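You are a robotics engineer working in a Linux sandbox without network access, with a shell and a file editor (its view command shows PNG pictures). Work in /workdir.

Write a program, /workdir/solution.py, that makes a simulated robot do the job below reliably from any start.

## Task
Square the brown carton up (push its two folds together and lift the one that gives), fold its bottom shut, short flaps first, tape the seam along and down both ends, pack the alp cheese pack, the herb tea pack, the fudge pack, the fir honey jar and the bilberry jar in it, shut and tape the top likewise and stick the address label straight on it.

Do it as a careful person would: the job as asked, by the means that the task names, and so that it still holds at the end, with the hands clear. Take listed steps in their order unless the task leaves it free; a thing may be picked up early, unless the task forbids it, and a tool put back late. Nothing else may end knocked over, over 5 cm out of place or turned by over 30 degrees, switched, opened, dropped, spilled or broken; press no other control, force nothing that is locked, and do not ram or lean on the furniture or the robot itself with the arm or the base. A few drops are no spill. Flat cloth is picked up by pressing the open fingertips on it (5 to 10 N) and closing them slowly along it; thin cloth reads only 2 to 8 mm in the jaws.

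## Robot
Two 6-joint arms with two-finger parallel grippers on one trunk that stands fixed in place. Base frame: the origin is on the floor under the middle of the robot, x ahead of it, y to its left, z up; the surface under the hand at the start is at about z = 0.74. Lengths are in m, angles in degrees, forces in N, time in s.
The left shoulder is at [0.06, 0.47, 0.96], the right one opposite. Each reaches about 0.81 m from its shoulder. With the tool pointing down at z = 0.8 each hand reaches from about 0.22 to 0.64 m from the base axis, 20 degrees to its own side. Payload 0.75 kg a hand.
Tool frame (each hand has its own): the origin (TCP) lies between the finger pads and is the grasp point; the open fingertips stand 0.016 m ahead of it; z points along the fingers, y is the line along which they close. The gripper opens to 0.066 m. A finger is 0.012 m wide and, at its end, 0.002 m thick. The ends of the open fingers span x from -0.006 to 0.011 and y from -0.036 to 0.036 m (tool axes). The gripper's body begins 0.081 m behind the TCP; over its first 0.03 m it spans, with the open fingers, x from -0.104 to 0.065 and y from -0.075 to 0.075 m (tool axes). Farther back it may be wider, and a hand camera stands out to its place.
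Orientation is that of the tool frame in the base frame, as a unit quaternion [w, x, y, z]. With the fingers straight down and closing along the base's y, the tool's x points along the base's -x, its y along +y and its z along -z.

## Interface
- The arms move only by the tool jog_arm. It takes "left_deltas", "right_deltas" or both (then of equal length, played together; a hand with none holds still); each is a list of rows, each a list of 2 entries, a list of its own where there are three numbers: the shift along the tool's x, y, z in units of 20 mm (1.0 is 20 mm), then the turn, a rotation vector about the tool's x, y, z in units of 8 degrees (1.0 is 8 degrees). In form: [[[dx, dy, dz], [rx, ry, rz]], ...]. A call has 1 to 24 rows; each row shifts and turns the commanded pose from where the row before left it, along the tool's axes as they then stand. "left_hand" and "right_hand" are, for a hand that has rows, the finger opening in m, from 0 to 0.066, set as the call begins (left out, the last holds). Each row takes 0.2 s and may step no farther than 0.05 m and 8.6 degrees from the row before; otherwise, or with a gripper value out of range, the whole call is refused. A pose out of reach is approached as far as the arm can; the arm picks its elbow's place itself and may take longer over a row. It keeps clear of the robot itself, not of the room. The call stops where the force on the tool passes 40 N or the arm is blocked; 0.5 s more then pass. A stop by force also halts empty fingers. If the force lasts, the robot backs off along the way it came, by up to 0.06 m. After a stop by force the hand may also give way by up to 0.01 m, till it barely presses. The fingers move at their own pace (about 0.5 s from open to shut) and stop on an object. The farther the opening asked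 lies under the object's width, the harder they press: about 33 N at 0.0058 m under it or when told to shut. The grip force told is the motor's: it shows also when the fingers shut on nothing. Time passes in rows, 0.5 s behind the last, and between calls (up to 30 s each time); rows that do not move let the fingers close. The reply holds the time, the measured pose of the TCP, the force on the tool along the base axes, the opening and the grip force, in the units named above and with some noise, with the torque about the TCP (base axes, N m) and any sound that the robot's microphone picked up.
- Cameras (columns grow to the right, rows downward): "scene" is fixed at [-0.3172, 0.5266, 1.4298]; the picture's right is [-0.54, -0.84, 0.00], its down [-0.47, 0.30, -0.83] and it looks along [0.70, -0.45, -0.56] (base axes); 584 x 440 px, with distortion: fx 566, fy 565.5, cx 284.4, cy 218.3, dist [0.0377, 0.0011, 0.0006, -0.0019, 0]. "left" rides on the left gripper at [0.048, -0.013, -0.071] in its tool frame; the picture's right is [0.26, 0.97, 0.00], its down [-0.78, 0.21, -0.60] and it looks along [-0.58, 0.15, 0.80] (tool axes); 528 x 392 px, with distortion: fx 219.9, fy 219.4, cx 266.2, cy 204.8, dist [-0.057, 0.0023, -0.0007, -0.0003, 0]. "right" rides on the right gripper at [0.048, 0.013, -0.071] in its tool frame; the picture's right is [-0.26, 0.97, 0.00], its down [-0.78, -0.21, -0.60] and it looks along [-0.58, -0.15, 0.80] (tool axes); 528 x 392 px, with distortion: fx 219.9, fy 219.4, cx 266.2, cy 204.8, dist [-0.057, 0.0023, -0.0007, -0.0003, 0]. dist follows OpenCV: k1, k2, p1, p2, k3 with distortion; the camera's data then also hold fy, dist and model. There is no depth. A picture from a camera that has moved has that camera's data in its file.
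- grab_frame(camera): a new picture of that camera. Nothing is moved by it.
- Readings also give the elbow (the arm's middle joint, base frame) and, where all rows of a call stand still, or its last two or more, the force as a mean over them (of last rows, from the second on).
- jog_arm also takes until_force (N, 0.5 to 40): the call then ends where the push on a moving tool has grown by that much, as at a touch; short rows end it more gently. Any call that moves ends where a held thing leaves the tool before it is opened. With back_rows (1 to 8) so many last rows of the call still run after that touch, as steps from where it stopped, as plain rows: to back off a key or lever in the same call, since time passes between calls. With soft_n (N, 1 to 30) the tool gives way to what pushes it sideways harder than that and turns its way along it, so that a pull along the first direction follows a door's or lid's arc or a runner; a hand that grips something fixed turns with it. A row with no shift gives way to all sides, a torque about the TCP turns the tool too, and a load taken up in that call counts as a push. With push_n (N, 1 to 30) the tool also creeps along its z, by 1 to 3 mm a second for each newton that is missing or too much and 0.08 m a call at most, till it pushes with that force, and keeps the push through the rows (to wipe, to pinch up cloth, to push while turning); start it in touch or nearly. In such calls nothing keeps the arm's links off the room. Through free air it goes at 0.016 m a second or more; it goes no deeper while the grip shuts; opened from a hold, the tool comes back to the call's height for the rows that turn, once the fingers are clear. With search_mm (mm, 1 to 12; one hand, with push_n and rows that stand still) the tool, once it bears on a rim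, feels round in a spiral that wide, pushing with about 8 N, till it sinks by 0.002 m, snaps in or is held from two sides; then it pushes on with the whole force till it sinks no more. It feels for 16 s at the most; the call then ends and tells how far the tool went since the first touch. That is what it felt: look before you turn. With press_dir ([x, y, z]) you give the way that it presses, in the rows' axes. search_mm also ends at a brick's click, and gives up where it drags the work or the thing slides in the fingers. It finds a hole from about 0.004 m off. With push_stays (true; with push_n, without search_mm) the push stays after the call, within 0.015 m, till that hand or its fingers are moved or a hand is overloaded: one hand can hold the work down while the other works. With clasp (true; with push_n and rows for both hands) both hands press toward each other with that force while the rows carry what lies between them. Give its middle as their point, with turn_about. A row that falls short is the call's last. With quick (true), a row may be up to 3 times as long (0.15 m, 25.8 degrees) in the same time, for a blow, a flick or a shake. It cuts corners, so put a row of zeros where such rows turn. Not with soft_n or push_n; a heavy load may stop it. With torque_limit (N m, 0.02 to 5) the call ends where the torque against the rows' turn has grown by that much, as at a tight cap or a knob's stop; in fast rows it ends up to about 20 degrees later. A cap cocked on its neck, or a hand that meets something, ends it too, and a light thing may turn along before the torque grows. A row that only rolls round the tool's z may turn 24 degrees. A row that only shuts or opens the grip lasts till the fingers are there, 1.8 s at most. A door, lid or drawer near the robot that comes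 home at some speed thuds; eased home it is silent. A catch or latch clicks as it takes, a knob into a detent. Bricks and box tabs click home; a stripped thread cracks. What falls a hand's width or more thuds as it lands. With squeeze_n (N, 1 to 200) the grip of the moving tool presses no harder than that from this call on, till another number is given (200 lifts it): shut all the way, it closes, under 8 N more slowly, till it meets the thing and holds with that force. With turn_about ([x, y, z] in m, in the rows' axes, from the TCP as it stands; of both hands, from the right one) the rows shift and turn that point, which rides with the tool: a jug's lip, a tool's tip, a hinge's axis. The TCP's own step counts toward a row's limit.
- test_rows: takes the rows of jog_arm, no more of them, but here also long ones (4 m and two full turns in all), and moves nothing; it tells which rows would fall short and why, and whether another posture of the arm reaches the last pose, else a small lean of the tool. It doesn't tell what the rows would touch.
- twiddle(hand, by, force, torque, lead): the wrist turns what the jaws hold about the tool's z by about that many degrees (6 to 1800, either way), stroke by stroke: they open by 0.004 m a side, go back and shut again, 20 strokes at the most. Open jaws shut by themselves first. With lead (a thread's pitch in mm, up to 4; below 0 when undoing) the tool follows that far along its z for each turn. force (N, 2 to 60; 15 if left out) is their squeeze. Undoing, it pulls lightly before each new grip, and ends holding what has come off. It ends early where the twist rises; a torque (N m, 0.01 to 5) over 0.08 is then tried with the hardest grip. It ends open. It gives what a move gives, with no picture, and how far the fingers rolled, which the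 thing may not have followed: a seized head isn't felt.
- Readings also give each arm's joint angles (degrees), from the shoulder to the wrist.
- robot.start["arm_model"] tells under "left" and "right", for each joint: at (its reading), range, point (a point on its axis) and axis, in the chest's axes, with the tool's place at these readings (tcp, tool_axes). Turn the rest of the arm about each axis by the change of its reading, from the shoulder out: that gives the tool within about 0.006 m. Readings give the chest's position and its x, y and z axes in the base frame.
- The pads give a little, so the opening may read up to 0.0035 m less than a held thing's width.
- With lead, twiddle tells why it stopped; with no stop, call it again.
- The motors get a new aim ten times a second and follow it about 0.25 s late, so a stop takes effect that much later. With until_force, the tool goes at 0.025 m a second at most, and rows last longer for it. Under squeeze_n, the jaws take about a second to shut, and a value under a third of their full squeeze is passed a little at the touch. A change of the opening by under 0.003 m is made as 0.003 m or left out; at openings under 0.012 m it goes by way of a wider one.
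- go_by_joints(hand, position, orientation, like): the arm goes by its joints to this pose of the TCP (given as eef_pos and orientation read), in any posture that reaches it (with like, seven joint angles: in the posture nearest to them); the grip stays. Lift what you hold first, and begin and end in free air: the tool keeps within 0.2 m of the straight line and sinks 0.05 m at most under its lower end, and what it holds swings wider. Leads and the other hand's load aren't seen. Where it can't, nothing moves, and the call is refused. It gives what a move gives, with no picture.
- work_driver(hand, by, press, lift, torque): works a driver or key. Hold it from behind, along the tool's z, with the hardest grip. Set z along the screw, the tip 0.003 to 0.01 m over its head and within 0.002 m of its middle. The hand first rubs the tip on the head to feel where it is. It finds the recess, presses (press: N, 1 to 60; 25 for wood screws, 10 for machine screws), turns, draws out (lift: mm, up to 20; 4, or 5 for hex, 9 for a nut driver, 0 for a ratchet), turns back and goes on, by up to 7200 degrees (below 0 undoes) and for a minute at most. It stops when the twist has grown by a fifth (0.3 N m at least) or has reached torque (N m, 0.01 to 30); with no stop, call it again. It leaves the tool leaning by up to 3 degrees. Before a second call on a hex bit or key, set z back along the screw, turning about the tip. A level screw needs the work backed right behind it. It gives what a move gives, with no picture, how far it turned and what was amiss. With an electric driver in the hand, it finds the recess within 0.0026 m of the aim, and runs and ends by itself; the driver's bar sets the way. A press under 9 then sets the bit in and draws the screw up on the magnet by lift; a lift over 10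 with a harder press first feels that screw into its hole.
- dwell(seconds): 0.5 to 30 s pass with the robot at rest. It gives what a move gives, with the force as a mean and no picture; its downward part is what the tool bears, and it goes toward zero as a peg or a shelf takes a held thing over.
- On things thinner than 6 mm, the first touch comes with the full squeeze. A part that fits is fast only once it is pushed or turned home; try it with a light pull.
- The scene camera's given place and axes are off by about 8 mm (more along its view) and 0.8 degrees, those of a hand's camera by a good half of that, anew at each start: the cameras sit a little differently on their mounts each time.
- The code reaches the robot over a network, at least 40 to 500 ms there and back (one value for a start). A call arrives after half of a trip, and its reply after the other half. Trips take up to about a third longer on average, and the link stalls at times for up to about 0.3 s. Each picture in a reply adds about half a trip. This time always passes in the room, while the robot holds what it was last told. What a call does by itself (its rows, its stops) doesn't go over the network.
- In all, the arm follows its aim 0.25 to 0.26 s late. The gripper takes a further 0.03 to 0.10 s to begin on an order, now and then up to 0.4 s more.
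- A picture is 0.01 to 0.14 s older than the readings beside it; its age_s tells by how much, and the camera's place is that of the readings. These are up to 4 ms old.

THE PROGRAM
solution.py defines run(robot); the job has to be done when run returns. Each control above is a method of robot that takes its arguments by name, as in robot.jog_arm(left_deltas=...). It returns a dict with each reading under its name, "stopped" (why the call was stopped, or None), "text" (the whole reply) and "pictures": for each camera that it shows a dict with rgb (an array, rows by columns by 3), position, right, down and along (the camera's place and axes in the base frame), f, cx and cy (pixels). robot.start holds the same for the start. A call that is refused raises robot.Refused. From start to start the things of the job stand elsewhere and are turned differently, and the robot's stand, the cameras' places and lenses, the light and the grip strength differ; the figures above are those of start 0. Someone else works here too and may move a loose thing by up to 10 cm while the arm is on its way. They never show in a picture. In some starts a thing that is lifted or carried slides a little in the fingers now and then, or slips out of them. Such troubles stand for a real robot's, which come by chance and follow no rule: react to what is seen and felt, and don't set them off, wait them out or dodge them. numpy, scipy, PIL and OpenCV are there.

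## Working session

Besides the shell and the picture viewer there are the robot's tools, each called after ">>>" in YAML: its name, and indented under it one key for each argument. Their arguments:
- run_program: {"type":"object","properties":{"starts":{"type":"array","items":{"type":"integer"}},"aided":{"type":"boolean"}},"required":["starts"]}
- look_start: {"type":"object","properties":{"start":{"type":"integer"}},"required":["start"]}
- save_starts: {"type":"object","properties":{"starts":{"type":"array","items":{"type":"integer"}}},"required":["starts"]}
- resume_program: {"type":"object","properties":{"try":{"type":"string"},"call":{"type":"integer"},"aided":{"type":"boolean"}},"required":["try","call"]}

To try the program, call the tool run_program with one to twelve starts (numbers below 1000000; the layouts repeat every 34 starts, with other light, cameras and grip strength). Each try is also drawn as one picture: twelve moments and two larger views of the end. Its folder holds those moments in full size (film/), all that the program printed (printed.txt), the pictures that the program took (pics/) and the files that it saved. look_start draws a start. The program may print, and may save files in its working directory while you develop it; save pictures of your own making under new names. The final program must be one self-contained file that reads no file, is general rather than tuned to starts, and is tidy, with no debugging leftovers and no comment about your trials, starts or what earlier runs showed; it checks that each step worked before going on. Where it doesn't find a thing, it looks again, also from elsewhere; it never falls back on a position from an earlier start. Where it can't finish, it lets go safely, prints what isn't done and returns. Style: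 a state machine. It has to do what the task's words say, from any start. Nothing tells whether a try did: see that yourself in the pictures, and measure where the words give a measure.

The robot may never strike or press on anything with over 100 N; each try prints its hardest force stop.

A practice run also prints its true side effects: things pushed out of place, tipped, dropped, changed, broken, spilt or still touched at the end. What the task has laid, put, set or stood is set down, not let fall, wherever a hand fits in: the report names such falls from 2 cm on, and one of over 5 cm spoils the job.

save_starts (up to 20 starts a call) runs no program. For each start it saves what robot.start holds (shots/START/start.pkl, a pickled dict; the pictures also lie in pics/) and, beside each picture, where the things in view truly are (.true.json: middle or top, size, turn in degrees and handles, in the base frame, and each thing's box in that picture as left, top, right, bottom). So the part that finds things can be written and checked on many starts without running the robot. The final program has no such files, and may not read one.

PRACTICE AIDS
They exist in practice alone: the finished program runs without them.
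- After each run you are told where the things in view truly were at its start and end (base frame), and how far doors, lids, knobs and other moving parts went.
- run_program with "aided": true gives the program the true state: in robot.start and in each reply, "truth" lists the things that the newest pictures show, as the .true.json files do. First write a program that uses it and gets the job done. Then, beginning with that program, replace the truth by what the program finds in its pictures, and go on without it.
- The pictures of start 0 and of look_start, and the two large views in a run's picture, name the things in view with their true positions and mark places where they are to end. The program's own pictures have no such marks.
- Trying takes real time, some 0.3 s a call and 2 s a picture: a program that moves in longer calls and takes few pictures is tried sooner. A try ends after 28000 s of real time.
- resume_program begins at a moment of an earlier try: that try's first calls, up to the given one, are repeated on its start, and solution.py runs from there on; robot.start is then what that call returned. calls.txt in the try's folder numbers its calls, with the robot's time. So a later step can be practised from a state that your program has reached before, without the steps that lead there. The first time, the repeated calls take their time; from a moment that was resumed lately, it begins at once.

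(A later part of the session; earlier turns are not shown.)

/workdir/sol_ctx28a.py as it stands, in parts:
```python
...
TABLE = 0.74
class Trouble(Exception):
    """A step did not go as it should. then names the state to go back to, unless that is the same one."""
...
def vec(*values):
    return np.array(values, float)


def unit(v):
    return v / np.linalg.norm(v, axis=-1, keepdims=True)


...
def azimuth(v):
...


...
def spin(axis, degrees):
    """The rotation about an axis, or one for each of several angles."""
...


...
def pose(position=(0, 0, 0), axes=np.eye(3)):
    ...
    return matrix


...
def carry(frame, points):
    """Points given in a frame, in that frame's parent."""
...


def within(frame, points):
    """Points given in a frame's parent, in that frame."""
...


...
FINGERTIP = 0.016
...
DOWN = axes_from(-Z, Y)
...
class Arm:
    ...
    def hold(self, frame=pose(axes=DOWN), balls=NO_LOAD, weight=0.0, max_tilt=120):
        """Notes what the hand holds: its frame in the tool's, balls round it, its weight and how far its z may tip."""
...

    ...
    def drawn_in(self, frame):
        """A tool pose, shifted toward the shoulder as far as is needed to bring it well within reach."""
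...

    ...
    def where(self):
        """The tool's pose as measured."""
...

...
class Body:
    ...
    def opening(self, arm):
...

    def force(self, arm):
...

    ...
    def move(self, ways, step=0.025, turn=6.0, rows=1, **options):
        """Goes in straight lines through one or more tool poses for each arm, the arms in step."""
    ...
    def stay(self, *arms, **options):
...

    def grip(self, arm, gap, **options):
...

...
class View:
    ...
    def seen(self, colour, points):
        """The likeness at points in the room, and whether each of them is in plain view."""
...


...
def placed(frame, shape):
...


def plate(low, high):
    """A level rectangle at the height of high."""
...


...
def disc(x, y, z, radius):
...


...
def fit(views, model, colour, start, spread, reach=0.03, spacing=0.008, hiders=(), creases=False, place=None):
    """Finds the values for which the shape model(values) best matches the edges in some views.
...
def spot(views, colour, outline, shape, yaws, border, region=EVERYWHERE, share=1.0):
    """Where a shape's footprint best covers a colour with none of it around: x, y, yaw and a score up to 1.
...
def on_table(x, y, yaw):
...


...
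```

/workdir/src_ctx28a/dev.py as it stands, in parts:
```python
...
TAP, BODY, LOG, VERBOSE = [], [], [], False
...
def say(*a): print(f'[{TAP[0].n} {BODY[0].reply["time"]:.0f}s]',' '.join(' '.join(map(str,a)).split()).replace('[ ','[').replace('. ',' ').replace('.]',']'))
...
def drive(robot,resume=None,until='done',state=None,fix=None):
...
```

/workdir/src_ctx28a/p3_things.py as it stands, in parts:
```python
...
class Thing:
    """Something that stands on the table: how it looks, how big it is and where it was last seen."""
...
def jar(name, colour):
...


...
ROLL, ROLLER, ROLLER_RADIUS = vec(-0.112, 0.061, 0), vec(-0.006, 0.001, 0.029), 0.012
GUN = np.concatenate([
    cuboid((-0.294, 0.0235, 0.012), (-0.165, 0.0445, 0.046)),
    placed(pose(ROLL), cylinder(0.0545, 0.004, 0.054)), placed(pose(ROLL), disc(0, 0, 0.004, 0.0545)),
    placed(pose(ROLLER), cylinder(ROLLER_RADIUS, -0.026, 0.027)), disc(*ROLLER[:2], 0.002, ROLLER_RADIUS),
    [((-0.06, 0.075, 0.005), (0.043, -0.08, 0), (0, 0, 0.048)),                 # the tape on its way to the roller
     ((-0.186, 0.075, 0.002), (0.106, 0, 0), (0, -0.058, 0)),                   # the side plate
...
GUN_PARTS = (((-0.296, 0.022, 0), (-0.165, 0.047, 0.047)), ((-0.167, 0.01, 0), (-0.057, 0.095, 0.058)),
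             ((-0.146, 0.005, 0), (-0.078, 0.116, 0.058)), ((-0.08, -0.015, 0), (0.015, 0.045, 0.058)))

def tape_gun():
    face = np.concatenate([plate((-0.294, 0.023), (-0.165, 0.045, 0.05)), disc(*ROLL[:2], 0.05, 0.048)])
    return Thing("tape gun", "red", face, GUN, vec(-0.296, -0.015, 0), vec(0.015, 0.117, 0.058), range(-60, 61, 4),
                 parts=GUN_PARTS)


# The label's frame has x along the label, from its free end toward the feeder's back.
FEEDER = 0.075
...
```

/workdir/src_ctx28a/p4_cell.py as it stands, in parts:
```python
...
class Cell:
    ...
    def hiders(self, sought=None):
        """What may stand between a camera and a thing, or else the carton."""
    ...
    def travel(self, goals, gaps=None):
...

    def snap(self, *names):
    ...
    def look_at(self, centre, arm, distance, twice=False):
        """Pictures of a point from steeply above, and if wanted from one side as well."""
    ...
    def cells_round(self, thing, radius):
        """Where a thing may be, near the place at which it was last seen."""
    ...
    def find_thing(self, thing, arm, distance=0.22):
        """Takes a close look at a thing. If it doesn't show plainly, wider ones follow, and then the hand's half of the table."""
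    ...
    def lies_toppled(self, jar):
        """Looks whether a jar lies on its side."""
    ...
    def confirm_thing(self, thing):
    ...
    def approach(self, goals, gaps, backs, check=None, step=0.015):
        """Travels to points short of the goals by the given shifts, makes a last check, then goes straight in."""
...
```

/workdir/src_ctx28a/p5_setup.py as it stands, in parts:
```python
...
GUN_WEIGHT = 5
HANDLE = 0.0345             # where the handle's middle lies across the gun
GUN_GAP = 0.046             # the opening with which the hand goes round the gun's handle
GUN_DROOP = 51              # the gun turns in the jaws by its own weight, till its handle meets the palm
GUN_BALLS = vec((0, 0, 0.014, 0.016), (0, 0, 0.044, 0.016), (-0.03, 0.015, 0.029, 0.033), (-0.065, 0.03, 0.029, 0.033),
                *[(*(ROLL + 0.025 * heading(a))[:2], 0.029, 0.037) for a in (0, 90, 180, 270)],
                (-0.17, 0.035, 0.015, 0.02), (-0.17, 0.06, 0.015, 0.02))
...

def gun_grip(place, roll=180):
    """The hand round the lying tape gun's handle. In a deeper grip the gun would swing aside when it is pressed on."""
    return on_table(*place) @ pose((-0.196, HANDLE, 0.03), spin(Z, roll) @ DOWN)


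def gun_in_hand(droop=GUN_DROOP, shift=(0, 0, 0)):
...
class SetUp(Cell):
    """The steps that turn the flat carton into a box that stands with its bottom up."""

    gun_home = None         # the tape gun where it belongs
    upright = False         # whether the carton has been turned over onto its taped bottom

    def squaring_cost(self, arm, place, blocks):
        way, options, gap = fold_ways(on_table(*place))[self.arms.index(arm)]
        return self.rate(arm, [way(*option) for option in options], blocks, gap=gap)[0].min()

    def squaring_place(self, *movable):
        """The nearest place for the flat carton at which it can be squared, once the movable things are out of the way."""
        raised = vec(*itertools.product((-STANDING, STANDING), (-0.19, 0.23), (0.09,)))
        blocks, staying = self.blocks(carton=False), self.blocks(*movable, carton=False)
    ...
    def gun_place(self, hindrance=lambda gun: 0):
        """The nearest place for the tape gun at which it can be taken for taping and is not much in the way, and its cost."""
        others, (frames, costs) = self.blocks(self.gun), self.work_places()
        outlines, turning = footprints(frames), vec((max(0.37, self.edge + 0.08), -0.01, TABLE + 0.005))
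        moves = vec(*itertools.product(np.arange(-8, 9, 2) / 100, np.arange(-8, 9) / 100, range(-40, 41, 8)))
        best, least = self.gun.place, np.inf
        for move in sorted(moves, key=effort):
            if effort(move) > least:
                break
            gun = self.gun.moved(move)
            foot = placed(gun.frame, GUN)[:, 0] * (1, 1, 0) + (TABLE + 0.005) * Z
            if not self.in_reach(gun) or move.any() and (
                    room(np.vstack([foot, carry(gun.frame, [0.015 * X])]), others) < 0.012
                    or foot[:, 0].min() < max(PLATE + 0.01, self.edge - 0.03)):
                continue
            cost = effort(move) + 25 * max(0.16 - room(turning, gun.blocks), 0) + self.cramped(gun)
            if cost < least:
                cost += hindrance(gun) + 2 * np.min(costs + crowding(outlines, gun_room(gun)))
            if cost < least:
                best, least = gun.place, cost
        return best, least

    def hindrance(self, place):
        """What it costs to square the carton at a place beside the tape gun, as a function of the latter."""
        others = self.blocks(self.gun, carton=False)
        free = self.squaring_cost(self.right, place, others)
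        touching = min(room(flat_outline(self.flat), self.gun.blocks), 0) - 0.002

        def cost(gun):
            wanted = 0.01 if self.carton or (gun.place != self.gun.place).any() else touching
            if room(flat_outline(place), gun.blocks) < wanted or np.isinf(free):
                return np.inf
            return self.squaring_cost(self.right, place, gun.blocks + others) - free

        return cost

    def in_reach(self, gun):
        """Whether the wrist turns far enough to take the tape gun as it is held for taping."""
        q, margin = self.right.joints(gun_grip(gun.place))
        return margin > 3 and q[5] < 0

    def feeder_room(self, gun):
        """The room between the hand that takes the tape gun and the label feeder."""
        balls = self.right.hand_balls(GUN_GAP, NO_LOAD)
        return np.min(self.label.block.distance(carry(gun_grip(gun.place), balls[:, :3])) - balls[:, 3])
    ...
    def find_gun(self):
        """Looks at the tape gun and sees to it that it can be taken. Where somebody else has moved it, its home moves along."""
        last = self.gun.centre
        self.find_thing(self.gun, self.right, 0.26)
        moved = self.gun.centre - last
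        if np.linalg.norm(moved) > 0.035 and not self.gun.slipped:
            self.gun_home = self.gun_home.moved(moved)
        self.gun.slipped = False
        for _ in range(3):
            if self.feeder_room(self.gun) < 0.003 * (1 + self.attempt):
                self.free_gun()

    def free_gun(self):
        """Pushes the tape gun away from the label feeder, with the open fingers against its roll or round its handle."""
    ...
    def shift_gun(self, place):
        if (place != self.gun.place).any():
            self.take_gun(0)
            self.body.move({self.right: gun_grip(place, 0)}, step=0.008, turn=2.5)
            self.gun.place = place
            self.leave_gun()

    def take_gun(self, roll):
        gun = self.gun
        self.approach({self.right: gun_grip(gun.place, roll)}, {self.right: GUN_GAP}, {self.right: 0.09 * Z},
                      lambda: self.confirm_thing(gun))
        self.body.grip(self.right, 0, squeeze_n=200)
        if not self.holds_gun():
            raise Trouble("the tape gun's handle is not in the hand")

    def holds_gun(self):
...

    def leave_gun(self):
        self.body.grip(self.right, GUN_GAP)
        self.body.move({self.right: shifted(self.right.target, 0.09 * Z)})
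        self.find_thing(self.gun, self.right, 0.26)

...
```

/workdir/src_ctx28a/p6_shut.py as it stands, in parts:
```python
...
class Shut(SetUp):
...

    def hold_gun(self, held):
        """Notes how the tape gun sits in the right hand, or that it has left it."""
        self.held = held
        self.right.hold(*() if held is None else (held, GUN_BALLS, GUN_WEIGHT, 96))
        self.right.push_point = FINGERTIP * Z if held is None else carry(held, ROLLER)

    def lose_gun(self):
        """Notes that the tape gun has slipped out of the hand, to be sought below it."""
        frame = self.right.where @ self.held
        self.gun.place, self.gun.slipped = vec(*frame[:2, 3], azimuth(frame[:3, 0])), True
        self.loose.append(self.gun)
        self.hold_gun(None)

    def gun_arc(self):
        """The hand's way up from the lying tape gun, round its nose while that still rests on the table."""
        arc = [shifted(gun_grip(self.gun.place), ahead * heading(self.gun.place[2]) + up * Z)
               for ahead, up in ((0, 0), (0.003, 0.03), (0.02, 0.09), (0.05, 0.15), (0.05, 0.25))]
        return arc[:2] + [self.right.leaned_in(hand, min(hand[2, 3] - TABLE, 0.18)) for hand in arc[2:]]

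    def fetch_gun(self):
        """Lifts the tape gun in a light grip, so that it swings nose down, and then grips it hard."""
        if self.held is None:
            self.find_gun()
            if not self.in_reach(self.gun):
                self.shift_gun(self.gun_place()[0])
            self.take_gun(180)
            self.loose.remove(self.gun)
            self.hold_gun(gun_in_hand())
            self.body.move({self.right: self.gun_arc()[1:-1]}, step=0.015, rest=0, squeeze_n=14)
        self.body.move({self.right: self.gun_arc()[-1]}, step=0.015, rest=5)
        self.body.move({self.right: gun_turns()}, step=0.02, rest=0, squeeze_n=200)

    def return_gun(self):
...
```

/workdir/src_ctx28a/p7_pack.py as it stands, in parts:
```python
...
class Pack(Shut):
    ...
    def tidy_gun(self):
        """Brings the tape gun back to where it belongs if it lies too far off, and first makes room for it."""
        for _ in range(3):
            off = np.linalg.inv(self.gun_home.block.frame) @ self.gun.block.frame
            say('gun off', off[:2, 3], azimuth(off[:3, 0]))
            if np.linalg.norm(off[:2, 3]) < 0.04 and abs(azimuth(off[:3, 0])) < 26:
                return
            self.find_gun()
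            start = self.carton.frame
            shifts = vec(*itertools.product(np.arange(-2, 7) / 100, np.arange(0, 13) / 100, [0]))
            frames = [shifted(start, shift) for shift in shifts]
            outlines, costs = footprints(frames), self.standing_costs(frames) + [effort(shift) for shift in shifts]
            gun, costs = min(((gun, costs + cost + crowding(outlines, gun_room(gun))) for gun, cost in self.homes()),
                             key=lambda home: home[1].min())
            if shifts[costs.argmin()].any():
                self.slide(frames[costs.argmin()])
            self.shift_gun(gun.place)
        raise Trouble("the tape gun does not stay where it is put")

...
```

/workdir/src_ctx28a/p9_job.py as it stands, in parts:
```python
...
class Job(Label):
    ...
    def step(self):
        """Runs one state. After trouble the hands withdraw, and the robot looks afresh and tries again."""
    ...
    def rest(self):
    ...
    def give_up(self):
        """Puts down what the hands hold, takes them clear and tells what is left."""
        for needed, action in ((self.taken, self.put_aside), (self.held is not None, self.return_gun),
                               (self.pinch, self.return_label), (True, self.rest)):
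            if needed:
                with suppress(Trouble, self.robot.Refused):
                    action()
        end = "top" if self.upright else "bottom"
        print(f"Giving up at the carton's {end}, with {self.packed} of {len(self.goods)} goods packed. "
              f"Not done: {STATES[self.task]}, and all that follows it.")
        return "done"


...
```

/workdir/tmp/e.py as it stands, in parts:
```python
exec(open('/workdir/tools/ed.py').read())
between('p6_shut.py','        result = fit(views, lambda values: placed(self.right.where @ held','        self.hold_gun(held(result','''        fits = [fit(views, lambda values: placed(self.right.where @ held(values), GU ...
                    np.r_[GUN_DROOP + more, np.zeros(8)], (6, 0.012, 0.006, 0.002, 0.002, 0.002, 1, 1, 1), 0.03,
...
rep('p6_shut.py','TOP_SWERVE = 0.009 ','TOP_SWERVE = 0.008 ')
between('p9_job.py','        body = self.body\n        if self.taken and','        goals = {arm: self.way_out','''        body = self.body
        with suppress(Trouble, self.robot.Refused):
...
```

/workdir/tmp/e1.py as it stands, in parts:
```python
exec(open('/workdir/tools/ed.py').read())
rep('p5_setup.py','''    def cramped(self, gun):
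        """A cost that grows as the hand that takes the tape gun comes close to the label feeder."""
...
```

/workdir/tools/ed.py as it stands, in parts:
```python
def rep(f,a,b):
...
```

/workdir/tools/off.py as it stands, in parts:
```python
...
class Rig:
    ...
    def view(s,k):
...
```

View /workdir/tmp/m.png

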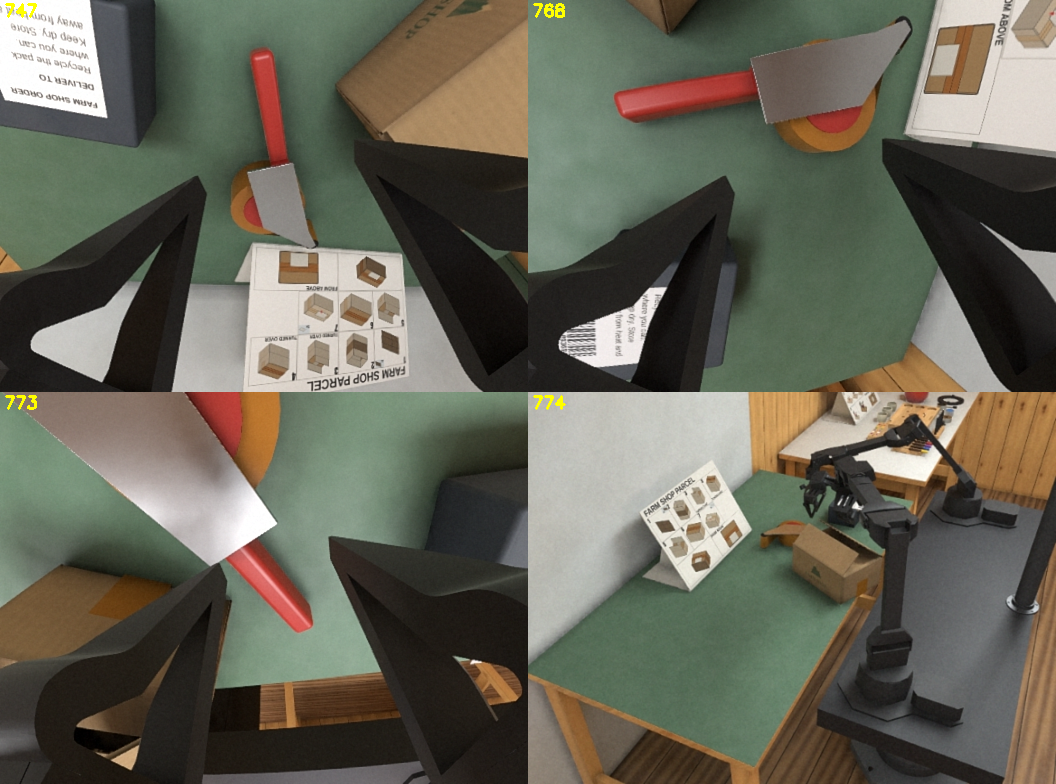

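```bash
cd /workdir; sed -n '/^COLOURS/,/^$/p;/    def likeness/,/^$/p;/    def seen/,/^$/p;/^def spot/,/^$/p' src/p2_eye.py src/p3_things.py; sed -n '/^def spot/,/^def /p' src/p2_eye.py | tail -22; grep -n "TOPPLED\|toppled" src/p*.py | cut -c1-170; sed -n '/^def find_route/,/^class Body/p' src/p1_arm.py | head -40
```

```text
COLOURS = {
    "table": ((-0.1, -0.1, -1.5), (0.11, 0.1, 0.8)),
    "card": ((0.3, -2.5, -1.6), (1.25, 0.05, 1.2)),
    "yellow": ((0.12, -3, -1.2), (0.6, -0.3, 1.5)),
    "red": ((0.52, -0.16, -2), (3, 0.5, 1)),
    "green": ((-1, -1, -1.5), (0.1, -0.08, 1)),
    "white": ((0.1, 0, 0.08), (0.42, 0.45, 2)),
}

    def likeness(self, colour):
        """How well each pixel fits a named colour, from 0 to 1."""
        if colour == "anything" and colour not in self.maps:
            self.maps[colour] = cv2.morphologyEx(1 - self.likeness("table"), cv2.MORPH_CLOSE, np.ones((5, 5)))
        if colour not in self.maps:
            low, high = np.array(COLOURS[colour], np.float32)
            tones = self.tones()
            burnt_out = 0.22 * np.clip((self.rgb[..., [0, 2, 1]] - np.float32(243)) / 8, 0, 1)     # may truly be brighter
            inside = np.minimum(tones + burnt_out - low, high - tones) / np.array([0.12, 0.12, 0.3], np.float32)
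            self.maps[colour] = np.clip(inside.min(2) + 0.5, 0, 1)
        return self.maps[colour]

    def seen(self, colour, points):
        """The likeness at points in the room, and whether each of them is in plain view."""
        local = within(self.frame(), points)
        return self.sample(self.likeness(colour), self.pixels(local)), self.shows(local)

def spot(views, colour, outline, shape, yaws, border, region=EVERYWHERE, share=1.0):
    """Where a shape's footprint best covers a colour with none of it around: x, y, yaw and a score up to 1.

    share is how many of the views have to show that colour, since glare may wash it out in others.
    """
    corners = shape[:, None, 0] + vec((0, 0), (1, 0), (1, 1), (0, 1)) @ shape[:, 1:]
    size = int((np.linalg.norm(corners[..., :2], axis=-1).max() + border) / CELL) + 1
    cells = cv2.dilate(np.uint8(region), np.ones((2 * size + 1,) * 2)) > 0
    tinted, solid = (plan_view(views, name, TABLE + shape[:, 0, 2].max(), cells) for name in (colour, outline))
    like = np.minimum(cv2.dilate(tinted, np.ones((5, 5))) / share, solid)
    best = np.zeros(4)
    for yaw in yaws:
        inside = np.zeros((2 * size + 1,) * 2, np.uint8)
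        for face in (corners @ spin(Z, yaw).T)[..., 1::-1] / CELL + size:
            cv2.fillConvexPoly(inside, np.round(face).astype(np.int32), 1)
        around = cv2.dilate(inside, np.ones((3, 3)), iterations=int(border / CELL)) - inside
        kernel = (inside / inside.sum() - around / around.sum()).astype(np.float32)
        score = cv2.filter2D(like, -1, kernel, borderType=cv2.BORDER_CONSTANT) * region
        cell = np.unravel_index(score.argmax(), score.shape)
        if score[cell] > best[3]:
            best = vec(*GRID[cell][:2], yaw, score[cell])
    return best


def on_table(x, y, yaw):
src/p3_things.py:136:TOPPLED = pose((-0.0245, 0, 0.0255), spin(Y, 90))       # a jar's frame when it lies on its side, its lid toward x
src/p3_things.py:154:    toppled: bool = False
src/p3_things.py:161:        return on_table(*place) @ (TOPPLED if self.toppled else np.eye(4))
src/p3_things.py:202:    def find_toppled(self, views, region, hiders):
src/p3_things.py:210:        best, self.toppled = 0.88, False
src/p3_things.py:212:            result = fit(views, lambda values: placed(on_table(*values) @ TOPPLED, self.shape), "anything", (*centre, yaw),
src/p3_things.py:214:            frame = on_table(*result.values) @ TOPPLED
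src/p3_things.py:217:                best, self.place, self.toppled = score, result.values, True
src/p3_things.py:218:        say('toppled', self.toppled, round(best, 2), self.place)
src/p3_things.py:219:        return self.toppled
src/p4_cell.py:279:    def lies_toppled(self, jar):
src/p4_cell.py:282:        return (jar.find_toppled(views, self.cells_round(jar, 0.14 + 0.04 * self.attempt), self.hiders(jar))
src/p4_cell.py:283:                and jar.find_toppled(views + self.look_at(jar.centre, self.left, 0.22)[:1], self.cells_round(jar, 0.03),
src/p7_pack.py:14:RIGHTING = (-54, -45, -36, 36, 45, 54)      # the tilts from its axis at which a toppled jar can be taken and stood up
src/p7_pack.py:38:    height = thing.high[2] / 2 if thing.toppled else thing.high[2] - 0.011
src/p7_pack.py:224:        tilts = RIGHTING if thing.toppled else SLOTS[thing.name][3]
src/p7_pack.py:259:        A toppled jar is stood up if it is held from the side of its lid. Otherwise it is laid so that it can be.
src/p7_pack.py:262:        thing.toppled = thing.toppled and -self.grasp[2, 2] < cos(max(RIGHTING) + 1)
src/p7_pack.py:283:        if thing.toppled:
src/p7_pack.py:295:            if not (thing.is_jar and (thing.slipped or self.attempt) and self.lies_toppled(thing)):
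src/p7_pack.py:336:                       1.5, 130 if thing.toppled else 40)
def find_route(arm, goal, blocks, other, gap):
    """A chain of joint angles from the arm's aim to a goal that keeps clear of everything, or None."""
    ends = np.array([arm.aim, goal])
    end_rooms = arm.rooms(ends, blocks, other, gap)[:, None] - 0.003
    least_upright = min(cos(arm.max_tilt), arm.target[2, :3] @ arm.upward - 0.03)
    rng = np.random.default_rng(0)

    def clear(a, b):
        line = joint_line([a, b], 0.015)
        from_ends = np.linalg.norm((line[:, None] - ends) * JOINT_LEVER, axis=-1)
        wanted = np.minimum((end_rooms + 0.12 * from_ends).min(2), 0.022)
        return (np.all(arm.tool(line)[:, 2, :3] @ arm.upward > least_upright)
                and np.all(arm.rooms(line, blocks, other, gap) > wanted))

    def length(chain):
        return np.linalg.norm(np.diff(chain, axis=0) * JOINT_LEVER, axis=1).sum()

    def shortened(chain):
        for _ in range(60):
            marks = joint_line(chain, 0.03)
            i, j = np.sort(rng.choice(len(marks), 2, replace=False))
            along = np.array([length(chain[:k + 1]) for k in range(len(chain))]) / length(chain) * (len(marks) - 1)
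            shorter = np.vstack([chain[along < i], marks[[i, j]], chain[along > j + 1e-6]])
            if length(shorter) < length(chain) - 0.01 and clear(marks[i], marks[j]):
                chain = shorter
        return chain

    if clear(*ends):
        return ends
    trees = [[ends[:1]], [ends[1:]]]
    for k in range(1200):
        grown, opposite = trees[k % 2], trees[1 - k % 2]
        if k < 12:
            sample = arm.joints(shifted(arm.tool(ends[k % 2]), 0.04 * (1 + k // 2) * Z))[0]
        else:
            sample = ends[0] + rng.uniform(-0.2, 1.2, 6) * (ends[1] - ends[0]) + rng.normal(0, 30, 6)
        sample = np.clip(sample, JOINT_LOW + (3, 3, 22, 3, 3, 3), JOINT_HIGH - 3)
        branch = min(grown, key=lambda chain: length([chain[-1], sample]))
        node = branch[-1] + (sample - branch[-1]) * min(1, rng.uniform(0.04, 0.3) / length([branch[-1], sample]))
        if not clear(branch[-1], node):
```

```bash
cd /workdir; cat > tmp/e2.py <<'EOF'
exec(open('/workdir/tools/ed.py').read())
# ---- the thing
rep('p3_things.py','''TOPPLED = pose((-0.0245, 0, 0.0255), spin(Y, 90))       # a jar's frame when it lies on its side, its lid toward x
''','''TOPPLED = pose((-0.0245, 0, 0.0255), spin(Y, 90))       # a jar's frame when it lies on its side, its lid toward x
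HANDLE = 0.0345                                         # where the handle's middle lies across the tape gun
OVERTURNED = pose((0, 2 * HANDLE, 0.056), spin(X, 180))     # the tape gun's frame when it lies upside down
''')
rep('p5_setup.py','''HANDLE = 0.0345             # where the handle's middle lies across the gun
''','''END_GRIP = -0.24            # taken this far back, the handle's end can swing past the palm
''')
rep('p3_things.py','''

def tape_gun():
    face = np.concatenate([plate((-0.294, 0.023), (-0.165, 0.045, 0.05)), disc(*ROLL[:2], 0.05, 0.048)])
    return Thing("tape gun", "red", face, GUN, vec(-0.296, -0.015, 0), vec(0.015, 0.117, 0.058), range(-60, 61, 4),
                 parts=GUN_PARTS)
''','''

class TapeGun(Thing):
    """It lies on its side plate, unless a fall has overturned it."""

    def frame_at(self, place):
        return on_table(*place) @ (OVERTURNED if self.toppled else np.eye(4))

    def find_toppled(self, views, region, hiders):
        """Tells whether it shows upside down, and keeps its place then. The side plate then hides the roll's red hub."""
        *guess, _ = spot(views, "red", "red", plate((-0.294, 0.023), (-0.186, 0.045, 0.046)), range(-90, 91, 4), 0.015, region)
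        result = fit(views, lambda values: placed(on_table(*values) @ OVERTURNED, self.shape), "anything", guess,
                     (0.015, 0.015, 15), 0.012, 0.005, hiders, creases=True)
        hub = carry(on_table(*result.values), np.linspace(vec(-0.135, 0.04, 0.055), vec(-0.09, 0.04, 0.055), 8))
        red, clear = np.concatenate([view.seen("red", hub) for view in views], 1)
        self.toppled = result.support - red @ clear / (clear.sum() + 1) > 0.62
        say('overturned', self.toppled, round(result.support, 2), round(red @ clear / (clear.sum() + 1), 2), result.values)
        if self.toppled:
            self.place = result.values
        return self.toppled


def tape_gun():
    face = np.concatenate([plate((-0.294, 0.023), (-0.165, 0.045, 0.05)), disc(*ROLL[:2], 0.05, 0.048)])
    return TapeGun("tape gun", "red", face, GUN, vec(-0.296, -0.015, 0), vec(0.015, 0.117, 0.058), range(-60, 61, 4),
                   parts=GUN_PARTS)
''')
rep('p4_cell.py','''    def lies_toppled(self, jar):
        """Looks whether a jar lies on its side."""
        views = self.look_at(jar.centre, self.left, 0.33, twice=True)
        return (jar.find_toppled(views, self.cells_round(jar, 0.14 + 0.04 * self.attempt), self.hiders(jar))
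                and jar.find_toppled(views + self.look_at(jar.centre, self.left, 0.22)[:1], self.cells_round(jar, 0.03),
                                     self.hiders(jar)))
''','''    def lies_toppled(self, thing, arm, distance=0.22, radius=0.14):
        """Looks whether a jar lies on its side, or the tape gun upside down."""
        views = self.look_at(thing.centre, arm, 1.5 * distance, twice=True)
        return (thing.find_toppled(views, self.cells_round(thing, radius + 0.04 * self.attempt), self.hiders(thing))
                and thing.find_toppled(views + self.look_at(thing.centre, arm, distance)[:1], self.cells_round(thing, 0.03),
                                       self.hiders(thing)))
''')
rep('p7_pack.py','self.lies_toppled(thing)','self.lies_toppled(thing, self.left)')
# ---- the motions
rep('p5_setup.py','''def gun_grip(place, roll=180):
    """The hand round the lying tape gun's handle. In a deeper grip the gun would swing aside when it is pressed on."""
    return on_table(*place) @ pose((-0.196, HANDLE, 0.03), spin(Z, roll) @ DOWN)
''','''def gun_grip(place, roll=180, along=-0.196, up=0, lean=0):
    """The hand round the lying tape gun's handle. In a deeper grip the gun would swing aside when it is pressed on."""
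    return on_table(*place) @ pose((along, HANDLE, 0.03 + up), spin(Y, -lean) @ spin(Z, roll) @ DOWN)
''')
rep('p5_setup.py','''    gun_home = None         # the tape gun where it belongs
''','''    gun_home = None         # the tape gun where it belongs
    gun_bed = None          # where it last lay before it slipped out of the hand
''')
rep('p5_setup.py','''        last = self.gun.centre
        self.find_thing(self.gun, self.right, 0.26)
        moved = self.gun.centre - last
        if np.linalg.norm(moved) > 0.035 and not self.gun.slipped:
            self.gun_home = self.gun_home.moved(moved)
        self.gun.slipped = False
        for _ in range(3):
            if self.feeder_room(self.gun) < 0.003 * (1 + self.attempt):
                self.free_gun()
''','''        gun = self.gun
        if gun.slipped and self.lies_toppled(gun, self.right, 0.26, 0.3):
            self.hang_gun()
        if gun.toppled:
            self.lay_gun()
        last = gun.centre
        self.find_thing(gun, self.right, 0.26)
        if np.linalg.norm(gun.centre - last) > 0.035 and not gun.slipped:
            self.gun_home = self.gun_home.moved(gun.centre - last)
        for _ in range(3):
            if self.feeder_room(gun) < 0.003 * (1 + self.attempt):
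                self.free_gun()

    def hang_gun(self):
        """Lifts the overturned tape gun by its handle's end in a light grip, till it hangs straight down."""
        rise = [self.right.drawn_in(gun_grip(self.gun.place, 0, END_GRIP + ahead, up))
                for ahead, up in ((0.003, 0.03), (0.02, 0.09), (0.04, 0.16), (0.04, 0.27))]
        self.take_gun(0, END_GRIP)
        self.hold_gun(gun_in_hand(90, 0.044 * Z))
        self.gun.place = self.gun_bed
        self.body.move({self.right: rise}, step=0.012, rest=3, squeeze_n=14)
        say('HUNG', true_hang(self))

    def lay_gun(self):
        """Spins the hanging tape gun round, sets its nose on the table and lowers the handle, so that it lies right again."""
        way = [self.right.drawn_in(gun_grip(self.gun.place, 180, END_GRIP + ahead, up, lean)) for ahead, up, lean in (
            (0.24, 0.26, 35), (0.24, 0.225, 35), (0.19, 0.207, 35), (0.137, 0.185, 30), (0.081, 0.145, 20), (0.037, 0.094, 10),
            (0.009, 0.034, 0), (0, 0, 0))]
        self.body.stay(self.right, squeeze_n=200)
        self.travel({self.right: way[0]})
        say('SPUN', true_hang(self))
        for hand in way[1:]: self.body.move({self.right: hand}, step=0.008); say('  LAY', true_hang(self))
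        self.gun.toppled = False
        self.leave_gun()
''')
rep('p5_setup.py','''    def take_gun(self, roll):
        gun = self.gun
        self.approach({self.right: gun_grip(gun.place, roll)}, {self.right: GUN_GAP}, {self.right: 0.09 * Z},
                      lambda: self.confirm_thing(gun))
        self.body.grip(self.right, 0, squeeze_n=200)
        if not self.holds_gun():
            raise Trouble("the tape gun's handle is not in the hand")
''','''    def take_gun(self, *grip):
        gun = self.gun
        self.approach({self.right: gun_grip(gun.place, *grip)}, {self.right: GUN_GAP}, {self.right: 0.09 * Z},
                      lambda: self.confirm_thing(gun))
        self.body.grip(self.right, 0, squeeze_n=200)
        if not self.holds_gun():
            raise Trouble("the tape gun's handle is not in the hand")
        gun.slipped = False

    def hold_gun(self, held):
        """Notes how the tape gun sits in the right hand, or that it has left it."""
        self.held = held
        self.loose = [thing for thing in self.loose if thing is not self.gun] + [self.gun] * (held is None)
        self.right.hold(*() if held is None else (held, GUN_BALLS, GUN_WEIGHT, 96))
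        self.right.push_point = FINGERTIP * Z if held is None else carry(held, ROLLER)

    def lose_gun(self):
        """Notes that the tape gun has slipped out of the hand, to be sought below it."""
        gun, frame = self.gun, self.right.where @ self.held
        self.gun_bed, gun.place = gun.place, vec(*frame[:2, 3], azimuth(frame[:3, 0]))
        gun.slipped, gun.toppled = True, False
        self.hold_gun(None)
''')
rep('p5_setup.py','''    def leave_gun(self):
''','''    def leave_gun(self):
        self.hold_gun(None)
''')
s=open('/workdir/src/p6_shut.py').read(); a=s.index('    def hold_gun(self, held):'); b=s.index('    def gun_arc(self):')
open('/workdir/src/p6_shut.py','w').write(s[:a]+s[b:])
rep('p6_shut.py','''        if self.held is None:
            self.find_gun()
''','''        if self.held is None or self.gun.toppled:
            self.find_gun()
''')
rep('p6_shut.py','''            self.loose.remove(self.gun)
''','')
rep('p6_shut.py','''        self.hold_gun(None)
        self.loose.append(self.gun)
        self.leave_gun()
''','''        self.leave_gun()
''')
rep('p7_pack.py','''            if np.linalg.norm(off[:2, 3]) < 0.04 and abs(azimuth(off[:3, 0])) < 26:
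''','''            if np.linalg.norm(off[:2, 3]) < 0.04 and abs(azimuth(off[:3, 0])) < 26 and not self.gun.slipped:
''')
rep('p9_job.py','''        for needed, action in ((self.taken, self.put_aside), (self.held is not None, self.return_gun),
                               (self.pinch, self.return_label), (True, self.rest)):
''','''        for needed, action in ((self.taken, self.put_aside),
                               (self.held is not None, self.lay_gun if self.gun.toppled else self.return_gun),
                               (self.pinch, self.return_label), (True, self.rest)):
''')
open('/workdir/src/dev.py','a').write('''def true_hang(job):
    job.snap('scene','right'); t=TAP[0].truth.get('red tape gun'); r=job.right
    if not t or t['n']<TAP[0].n-1: return 'unseen'
    c=vec(*t['centre']); v=c-vec(*t['handles'][0]); h=vec(*r.where[:2,0],0); h=unit(h)
    return f"tilt {np.degrees(np.arctan2(v@h,-v[2])):.0f} handle {(within(r.where,vec(*t['handles'][0]))*1000).round()} up {r.where[2,3]-TABLE-0.03:.3f} F {job.body.force(r).round()} gap {job.body.opening(r)} {job.body.reply.get('heard') or ''}"
''')
EOF
python3 tmp/e2.py; grep -n "^@dataclass" src/p3_things.py; grep -n "self.loose" src/p*.py | cut -c1-150
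cat > exp/fl.py <<'EOF'
def main(robot):
    job=drive(robot,until='gather'); r=job.right; b=job.body; g=job.gun
    job.gun_home=g.moved(np.zeros(3)); job.find_gun(); home=g.place.copy()
    say('CHECK upright',job.lies_toppled(g,r,0.26,0.3))
    job.gun_bed=home if job.in_reach(g) else job.gun_place()[0]; job.hang_gun()
    ft=job.find_thing; job.find_thing=lambda *a:None; job.lay_gun(); del job.find_thing
    say('FLIPPED',TAP[0].truth['red tape gun']['centre'])
    g.slipped=True; g.place=g.place+(0.05,0.08,10); job.state='fetch_gun'
    while job.state=='fetch_gun': say('FETCH'); job.step()
    say('NOW',job.state)
    if job.state=='tape': job.return_gun()
    job.rest()
EOF
bash tools/mk.sh fl
```

```text
21:@dataclass
141:@dataclass(eq=False)
src/p4_cell.py:26:        self.loose = []             # the things that stand on the table
src/p4_cell.py:34:        things = [block for thing in self.loose if thing not in but for block in thing.blocks]
src/p4_cell.py:44:                  for thing in self.loose if thing is not sought]
src/p4_cell.py:163:        self.loose, doubtful = [], []
src/p4_cell.py:171:            self.loose.append(thing)
src/p5_setup.py:313:        self.loose = [thing for thing in self.loose if thing is not self.gun] + [self.gun] * (held is None)
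src/p7_pack.py:278:        self.loose.append(thing)
src/p7_pack.py:337:        self.loose.remove(thing)
src/p7_pack.py:354:            self.loose.append(self.taken)
```

>>> run_program:
  starts: [0,12,31]
  aided: true

```text
start 0: the program ran to its end; ended at 249 s after 165 calls; force stops 0; side effects: none; picture: runs/117_start0/film.png
truly, at the start (base frame, m): brown carton middle [0.387, -0.003, 0.742], turned -63.0 degrees; alp cheese pack middle [0.303, 0.24, 0.761], turned -24.0 degrees; brown carton inside top [0.342, -0.026, 0.828], turned -63.0 degrees; herb tea pack middle [0.356, 0.435, 0.762], turned -78.0 degrees; fudge pack middle [0.427, 0.233, 0.756], turned 44.0 degrees; fir honey jar middle [0.523, 0.209, 0.764], turned 104.0 degrees; bilberry jar middle [0.3, 0.335, 0.764], turned -164.0 degrees; address label middle [0.483, -0.588, 0.815], turned -68.0 degrees; brown carton left bottom flap middle [0.286, -0.016, 0.749], turned to 0.0 degrees (shut 90.0, open 0.0); brown carton front bottom flap middle [0.299, -0.049, 0.742], turned to 0.0 degrees (shut 90.0, open 0.0); brown carton left wall middle [0.37, 0.028, 0.749], turned to 2.0 degrees (shut 90.0, open 0.0); brown carton back bottom flap middle [0.376, -0.2, 0.752], turned to 0.0 degrees (shut 90.0, open 0.0); brown carton back wall middle [0.464, -0.154, 0.752], turned to 178.0 degrees (shut 90.0, open 0.0); brown carton left top flap middle [0.455, 0.071, 0.749], turned to 0.0 degrees (shut 90.0, open 0.0); brown carton front top flap middle [0.474, 0.042, 0.742], turned to 0.0 degrees (shut 90.0, open 0.0); brown carton back top flap middle [0.552, -0.109, 0.752], turned to 0.0 degrees (shut 90.0, open 0.0)
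truly, at the end (base frame, m): brown carton middle [0.387, -0.003, 0.742], turned -63.0 degrees; alp cheese pack middle [0.303, 0.24, 0.761], turned -24.0 degrees; brown carton inside top [0.342, -0.026, 0.828], turned -63.0 degrees; herb tea pack middle [0.356, 0.435, 0.762], turned -78.0 degrees; fudge pack middle [0.427, 0.233, 0.756], turned 44.0 degrees; fir honey jar middle [0.523, 0.209, 0.764], turned 104.0 degrees; bilberry jar middle [0.3, 0.335, 0.764], turned -164.0 degrees; address label middle [0.483, -0.588, 0.815], turned -68.0 degrees; red tape gun middle [0.505, -0.356, 0.769], turned -5.0 degrees; brown carton back bottom flap middle [0.376, -0.2, 0.752], turned to 0.0 degrees (shut 90.0, open 0.0); label feeder middle [0.507, -0.578, 0.777], turned -68.0 degrees; brown carton back wall middle [0.464, -0.154, 0.752], turned to 178.0 degrees (shut 90.0, open 0.0)
truly, parts that move: brown carton left bottom flap turns from 90 (shut) to 0 (open) degrees: 0 at the start, 0 to 0 on the way, 0 at the end; brown carton front bottom flap turns from 90 (shut) to 0 (open) degrees: 0 at the start, 0 to 0 on the way, 0 at the end; brown carton left wall turns from 90 (shut) to 0 (open) degrees: 2 at the start, 2 to 2 on the way, 2 at the end; brown carton back bottom flap turns from 90 (shut) to 0 (open) degrees: 0 at the start, 0 to 0 on the way, 0 at the end; brown carton back wall turns from 90 (shut) to 0 (open) degrees: 178 at the start, 178 to 178 on the way, 178 at the end; brown carton left top flap turns from 90 (shut) to 0 (open) degrees: 0 at the start, 0 to 0 on the way, 0 at the end; brown carton front top flap turns from 90 (shut) to 0 (open) degrees: 0 at the start, 0 to 0 on the way, 0 at the end; brown carton back top flap turns from 90 (shut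) to 0 (open) degrees: 0 at the start, 0 to 0 on the way, 0 at the end

start 12: the program ran to its end; ended at 121 s after 62 calls; force stops 0; side effects: none; picture: runs/117_start12/film.png
truly, at the start (base frame, m): brown carton middle [0.342, 0.028, 0.742], turned -82.0 degrees; alp cheese pack middle [0.288, 0.393, 0.761], turned 41.0 degrees; brown carton inside top [0.293, 0.022, 0.828], turned -82.0 degrees; herb tea pack middle [0.377, 0.245, 0.762], turned -91.0 degrees; fudge pack middle [0.43, 0.492, 0.756], turned -9.0 degrees; fir honey jar middle [0.479, 0.237, 0.764], turned 52.0 degrees; bilberry jar middle [0.442, 0.367, 0.764], turned -133.0 degrees; address label middle [0.435, -0.548, 0.815], turned -57.0 degrees; brown carton back wall middle [0.365, -0.14, 0.752], turned to 178.0 degrees (shut 90.0, open 0.0); brown carton left wall middle [0.338, 0.063, 0.749], turned to 2.0 degrees (shut 90.0, open 0.0); brown carton back bottom flap middle [0.267, -0.153, 0.752], turned to 0.0 degrees (shut 90.0, open 0.0); brown carton back top flap middle [0.462, -0.127, 0.752], turned to 0.0 degrees (shut 90.0, open 0.0); brown carton front bottom flap middle [0.244, 0.015, 0.742], turned to 0.0 degrees (shut 90.0, open 0.0); brown carton front top flap middle [0.44, 0.041, 0.742], turned to 0.0 degrees (shut 90.0, open 0.0); brown carton left bottom flap middle [0.244, 0.051, 0.749], turned to 0.0 degrees (shut 90.0, open 0.0); brown carton left top flap middle [0.432, 0.076, 0.749], turned to 0.0 degrees (shut 90.0, open 0.0)
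truly, at the end (base frame, m): brown carton middle [0.342, 0.028, 0.742], turned -82.0 degrees; alp cheese pack middle [0.288, 0.393, 0.761], turned 41.0 degrees; brown carton inside top [0.293, 0.022, 0.828], turned -82.0 degrees; herb tea pack middle [0.377, 0.245, 0.762], turned -91.0 degrees; fudge pack middle [0.43, 0.492, 0.756], turned -9.0 degrees; fir honey jar middle [0.479, 0.237, 0.764], turned 52.0 degrees; bilberry jar middle [0.442, 0.367, 0.764], turned -133.0 degrees; address label middle [0.435, -0.548, 0.815], turned -57.0 degrees; red tape gun middle [0.366, -0.366, 0.769], turned -1.0 degrees; brown carton right bottom flap middle [0.275, -0.187, 0.745], turned to -0.0 degrees (shut 90.0, open 0.0); label feeder middle [0.457, -0.534, 0.777], turned -57.0 degrees; brown carton right wall middle [0.369, -0.175, 0.745], turned to 2.0 degrees (shut 90.0, open 0.0); brown carton back bottom flap middle [0.267, -0.153, 0.752], turned to 0.0 degrees (shut 90.0, open 0.0); brown carton left top flap middle [0.432, 0.076, 0.749], turned to 0.0 degrees (shut 90.0, open 0.0); brown carton back wall middle [0.365, -0.14, 0.752], turned to 178.0 degrees (shut 90.0, open 0.0); brown carton left wall middle [0.338, 0.063, 0.749], turned to 2.0 degrees (shut 90.0, open 0.0)
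truly, parts that move: brown carton back wall turns from 90 (shut) to 0 (open) degrees: 178 at the start, 178 to 178 on the way, 178 at the end; brown carton left wall turns from 90 (shut) to 0 (open) degrees: 2 at the start, 2 to 2 on the way, 2 at the end; brown carton back bottom flap turns from 90 (shut) to 0 (open) degrees: 0 at the start, 0 to 0 on the way, 0 at the end; brown carton back top flap turns from 90 (shut) to 0 (open) degrees: 0 at the start, 0 to 0 on the way, 0 at the end; brown carton front bottom flap turns from 90 (shut) to 0 (open) degrees: 0 at the start, 0 to 0 on the way, 0 at the end; brown carton front top flap turns from 90 (shut) to 0 (open) degrees: 0 at the start, 0 to 0 on the way, 0 at the end; brown carton left bottom flap turns from 90 (shut) to 0 (open) degrees: 0 at the start, 0 to 0 on the way, 0 at the end; brown carton left top flap turns from 90 (shut) to 0 (open) degrees: 0 at the start, 0 to 0 on the way, 0 at the end

start 31: the program ran to its end; ended at 365 s after 208 calls; force stops 0; side effects: none; picture: runs/117_start31/film.png
truly, at the start (base frame, m): brown carton middle [0.447, -0.023, 0.742], turned -98.0 degrees; alp cheese pack middle [0.582, 0.325, 0.761], turned -116.0 degrees; brown carton inside top [0.398, -0.016, 0.828], turned -98.0 degrees; herb tea pack middle [0.454, 0.194, 0.762], turned 124.0 degrees; fudge pack middle [0.653, 0.135, 0.756], turned -7.0 degrees; fir honey jar middle [0.434, 0.41, 0.764], turned -169.0 degrees; bilberry jar middle [0.4, 0.32, 0.764], turned -57.0 degrees; address label middle [0.563, -0.563, 0.815], turned -80.0 degrees; brown carton left bottom flap middle [0.358, 0.025, 0.749], turned to 0.0 degrees (shut 90.0, open 0.0); brown carton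 front bottom flap middle [0.349, -0.01, 0.742], turned to 0.0 degrees (shut 90.0, open 0.0); brown carton back bottom flap middle [0.326, -0.178, 0.752], turned to 0.0 degrees (shut 90.0, open 0.0); brown carton left wall middle [0.452, 0.012, 0.749], turned to 2.0 degrees (shut 90.0, open 0.0); brown carton right bottom flap middle [0.325, -0.213, 0.745], turned to -0.0 degrees (shut 90.0, open 0.0); brown carton back wall middle [0.424, -0.192, 0.752], turned to 178.0 degrees (shut 90.0, open 0.0); brown carton right wall middle [0.419, -0.227, 0.745], turned to 2.0 degrees (shut 90.0, open 0.0); brown carton left top flap middle [0.546, -0.001, 0.749], turned to 0.0 degrees (shut 90.0, open 0.0)
truly, at the end (base frame, m): brown carton middle [0.446, -0.021, 0.742], turned -97.0 degrees; alp cheese pack middle [0.582, 0.325, 0.761], turned -116.0 degrees; herb tea pack middle [0.454, 0.194, 0.762], turned 124.0 degrees; fudge pack middle [0.653, 0.135, 0.756], turned -7.0 degrees; fir honey jar middle [0.434, 0.41, 0.764], turned -169.0 degrees; bilberry jar middle [0.4, 0.32, 0.764], turned -57.0 degrees; address label middle [0.563, -0.563, 0.815], turned -80.0 degrees; red tape gun middle [0.503, -0.389, 0.769], turned -6.0 degrees; brown carton right bottom flap middle [0.327, -0.212, 0.745], turned to -0.0 degrees (shut 90.0, open 0.0); brown carton right wall middle [0.421, -0.224, 0.745], turned to 2.0 degrees (shut 90.0, open 0.0); brown carton back bottom flap middle [0.327, -0.177, 0.752], turned to 0.0 degrees (shut 90.0, open 0.0); brown carton back wall middle [0.425, -0.189, 0.752], turned to 178.0 degrees (shut 90.0, open 0.0); brown carton right top flap middle [0.515, -0.236, 0.745], turned to -0.0 degrees (shut 90.0, open 0.0); brown carton back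 top flap middle [0.523, -0.201, 0.752], turned to 0.0 degrees (shut 90.0, open 0.0); label feeder middle [0.589, -0.559, 0.777], turned -80.0 degrees
truly, parts that move: brown carton left bottom flap turns from 90 (shut) to 0 (open) degrees: 0 at the start, 0 to 0 on the way, 0 at the end; brown carton front bottom flap turns from 90 (shut) to 0 (open) degrees: 0 at the start, 0 to 0 on the way, 0 at the end; brown carton back bottom flap turns from 90 (shut) to 0 (open) degrees: 0 at the start, 0 to 0 on the way, 0 at the end; brown carton left wall turns from 90 (shut) to 0 (open) degrees: 2 at the start, 2 to 2 on the way, 2 at the end; brown carton right bottom flap turns from 90 (shut) to 0 (open) degrees: -0 at the start, -0 to -0 on the way, -0 at the end; brown carton back wall turns from 90 (shut) to 0 (open) degrees: 178 at the start, 178 to 178 on the way, 178 at the end; brown carton right wall turns from 90 (shut) to 0 (open) degrees: 2 at the start, 2 to 2 on the way, 2 at the end; brown carton left top flap turns from 90 (shut) to 0 (open) degrees: 0 at the start, 0 to 0 on the way, 0 at the end
```

```bash
cd /workdir; for s in 0 12 31; do echo "== $s"; grep -E "CHECK|HUNG|SPUN|LAY|FLIP|overturned|NOW|While|EXC|TROUBLE|REACH|FREE" runs/117_start$s/printed.txt | cut -c1-200; done
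```

```text
== 0
[50 83s] overturned False 0.35 0.92 [0.641 -0.41 1.416]
[50 83s] CHECK upright False
[61 104s] HUNG tilt -6 handle [-6 -1 12] up 0.273 F [0 -1 -6] gap 0.0219
[66 112s] SPUN tilt 32 handle [-8 3 12] up 0.274 F [-6 -1 -6] gap 0.0217
[69 114s] LAY tilt 30 handle [-8 3 12] up 0.228 F [0 0 -3] gap 0.0217
[72 116s] LAY tilt 30 handle [-8 2 12] up 0.207 F [7 1 -3] gap 0.0217
[75 119s] LAY tilt 37 handle [-7 2 14] up 0.194 F [5 0 0] gap 0.0217
[78 122s] LAY tilt 54 handle [-5 1 19] up 0.150 F [4 1 -2] gap 0.0217
[81 125s] LAY tilt 70 handle [0 1 21] up 0.098 F [0 -1 1] gap 0.0217
[84 128s] LAY tilt 85 handle [6 1 22] up 0.036 F [-0 0 0] gap 0.0217
[87 130s] LAY tilt 94 handle [7 1 21] up 0.012 F [-5 -3 35] gap 0.0217
[89 133s] FLIPPED [0.496, -0.391, 0.767]
[97 148s] overturned True 0.84 0.0 [0.64 -0.42 -6.574]
[101 156s] overturned True 0.86 0.0 [0.639 -0.419 -6.833]
[111 171s] HUNG tilt -11 handle [4 -1 13] up 0.275 F [0 0 -6] gap 0.0219
[116 180s] SPUN tilt 27 handle [3 2 14] up 0.273 F [1 0 -2] gap 0.0217
[119 182s] LAY tilt 25 handle [3 3 13] up 0.231 F [-0 0 -2] gap 0.0217
[122 184s] LAY tilt 25 handle [3 2 14] up 0.210 F [6 -0 -3] gap 0.0217
[125 187s] LAY tilt 32 handle [4 2 13] up 0.197 F [5 1 0] gap 0.0217
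[128 190s] LAY tilt 51 handle [4 1 13] up 0.154 F [4 0 -2] gap 0.0217
[131 192s] LAY tilt 67 handle [4 0 11] up 0.099 F [1 -0 1] gap 0.0217
[134 195s] LAY tilt 83 handle [4 1 11] up 0.037 F [-0 0 0] gap 0.0217
[137 197s] LAY tilt 91 handle [5 1 11] up 0.009 F [0 -1 12] gap 0.0217
[154 223s] NOW tape
== 12
[53 105s] overturned False 0.31 0.65 [0.52 -0.434 -2.087]
[53 105s] CHECK upright False
EXC Trouble('the arm stopped: stopped in row 7 (right hand): the held thing left the tool; the commanded pose is now the measured one') [('hang_gun', 1721), ('move', 437), ('play', 404), ('send', 420)
== 31
[48 82s] overturned False 0.36 0.8 [0.652 -0.468 -7.848]
[48 82s] CHECK upright False
[59 105s] HUNG tilt -4 handle [-0 -1 12] up 0.272 F [1 1 -7] gap 0.0217
[64 115s] SPUN tilt 29 handle [-15 1 8] up 0.274 F [2 0 -2] gap 0.0217
[67 118s] LAY tilt 27 handle [-16 1 8] up 0.228 F [1 1 -1] gap 0.0217
[70 120s] LAY tilt 28 handle [-15 1 7] up 0.211 F [7 1 -2] gap 0.0217
[73 124s] LAY tilt 48 handle [-13 0 13] up 0.189 F [9 0 -3] gap 0.0217
[76 127s] LAY tilt 55 handle [-12 0 18] up 0.149 F [6 1 -2] gap 0.022
[79 130s] LAY tilt 70 handle [-8 1 22] up 0.097 F [1 -0 1] gap 0.0217
[82 134s] LAY tilt 86 handle [-2 1 24] up 0.035 F [-0 0 0] gap 0.0217
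[85 136s] LAY tilt 94 handle [-2 1 22] up 0.013 F [-5 -0 26] gap 0.0217
[87 141s] FLIPPED [0.498, -0.422, 0.767]
[95 157s] overturned True 0.75 0.0 [0.653 -0.451 -5.093]
[99 165s] overturned False 0.44 0.0 [0.651 -0.443 -2.985]
While trying to take up the tape gun: the tape gun was not found.
[129 226s] TROUBLE [('fetch_gun', 2242), ('find_gun', 1707), ('find_thing', 1436)]
[139 250s] overturned True 0.73 0.0 [0.643 -0.431 -12.252]
[142 257s] overturned True 0.74 0.0 [0.642 -0.431 -12.291]
[152 275s] HUNG tilt -12 handle [9 -1 12] up 0.272 F [1 0 -7] gap 0.0217
[157 284s] SPUN tilt 25 handle [-6 0 9] up 0.274 F [-1 0 -3] gap 0.0217
[160 287s] LAY tilt 23 handle [-6 1 9] up 0.231 F [1 1 -1] gap 0.0217
[163 290s] LAY tilt 24 handle [-5 0 9] up 0.213 F [7 1 -1] gap 0.0217
[166 293s] LAY tilt 34 handle [-5 1 10] up 0.195 F [5 1 -1] gap 0.0217
[169 297s] LAY tilt 52 handle [-5 0 11] up 0.152 F [5 1 -2] gap 0.0217
[172 300s] LAY tilt 68 handle [-5 1 12] up 0.099 F [1 0 0] gap 0.0217
[175 304s] LAY tilt 85 handle [-4 1 14] up 0.037 F [1 1 -0] gap 0.0217
[178 306s] LAY tilt 95 handle [-4 0 14] up 0.008 F [-1 -0 10] gap 0.0217
[197 338s] NOW tape
```

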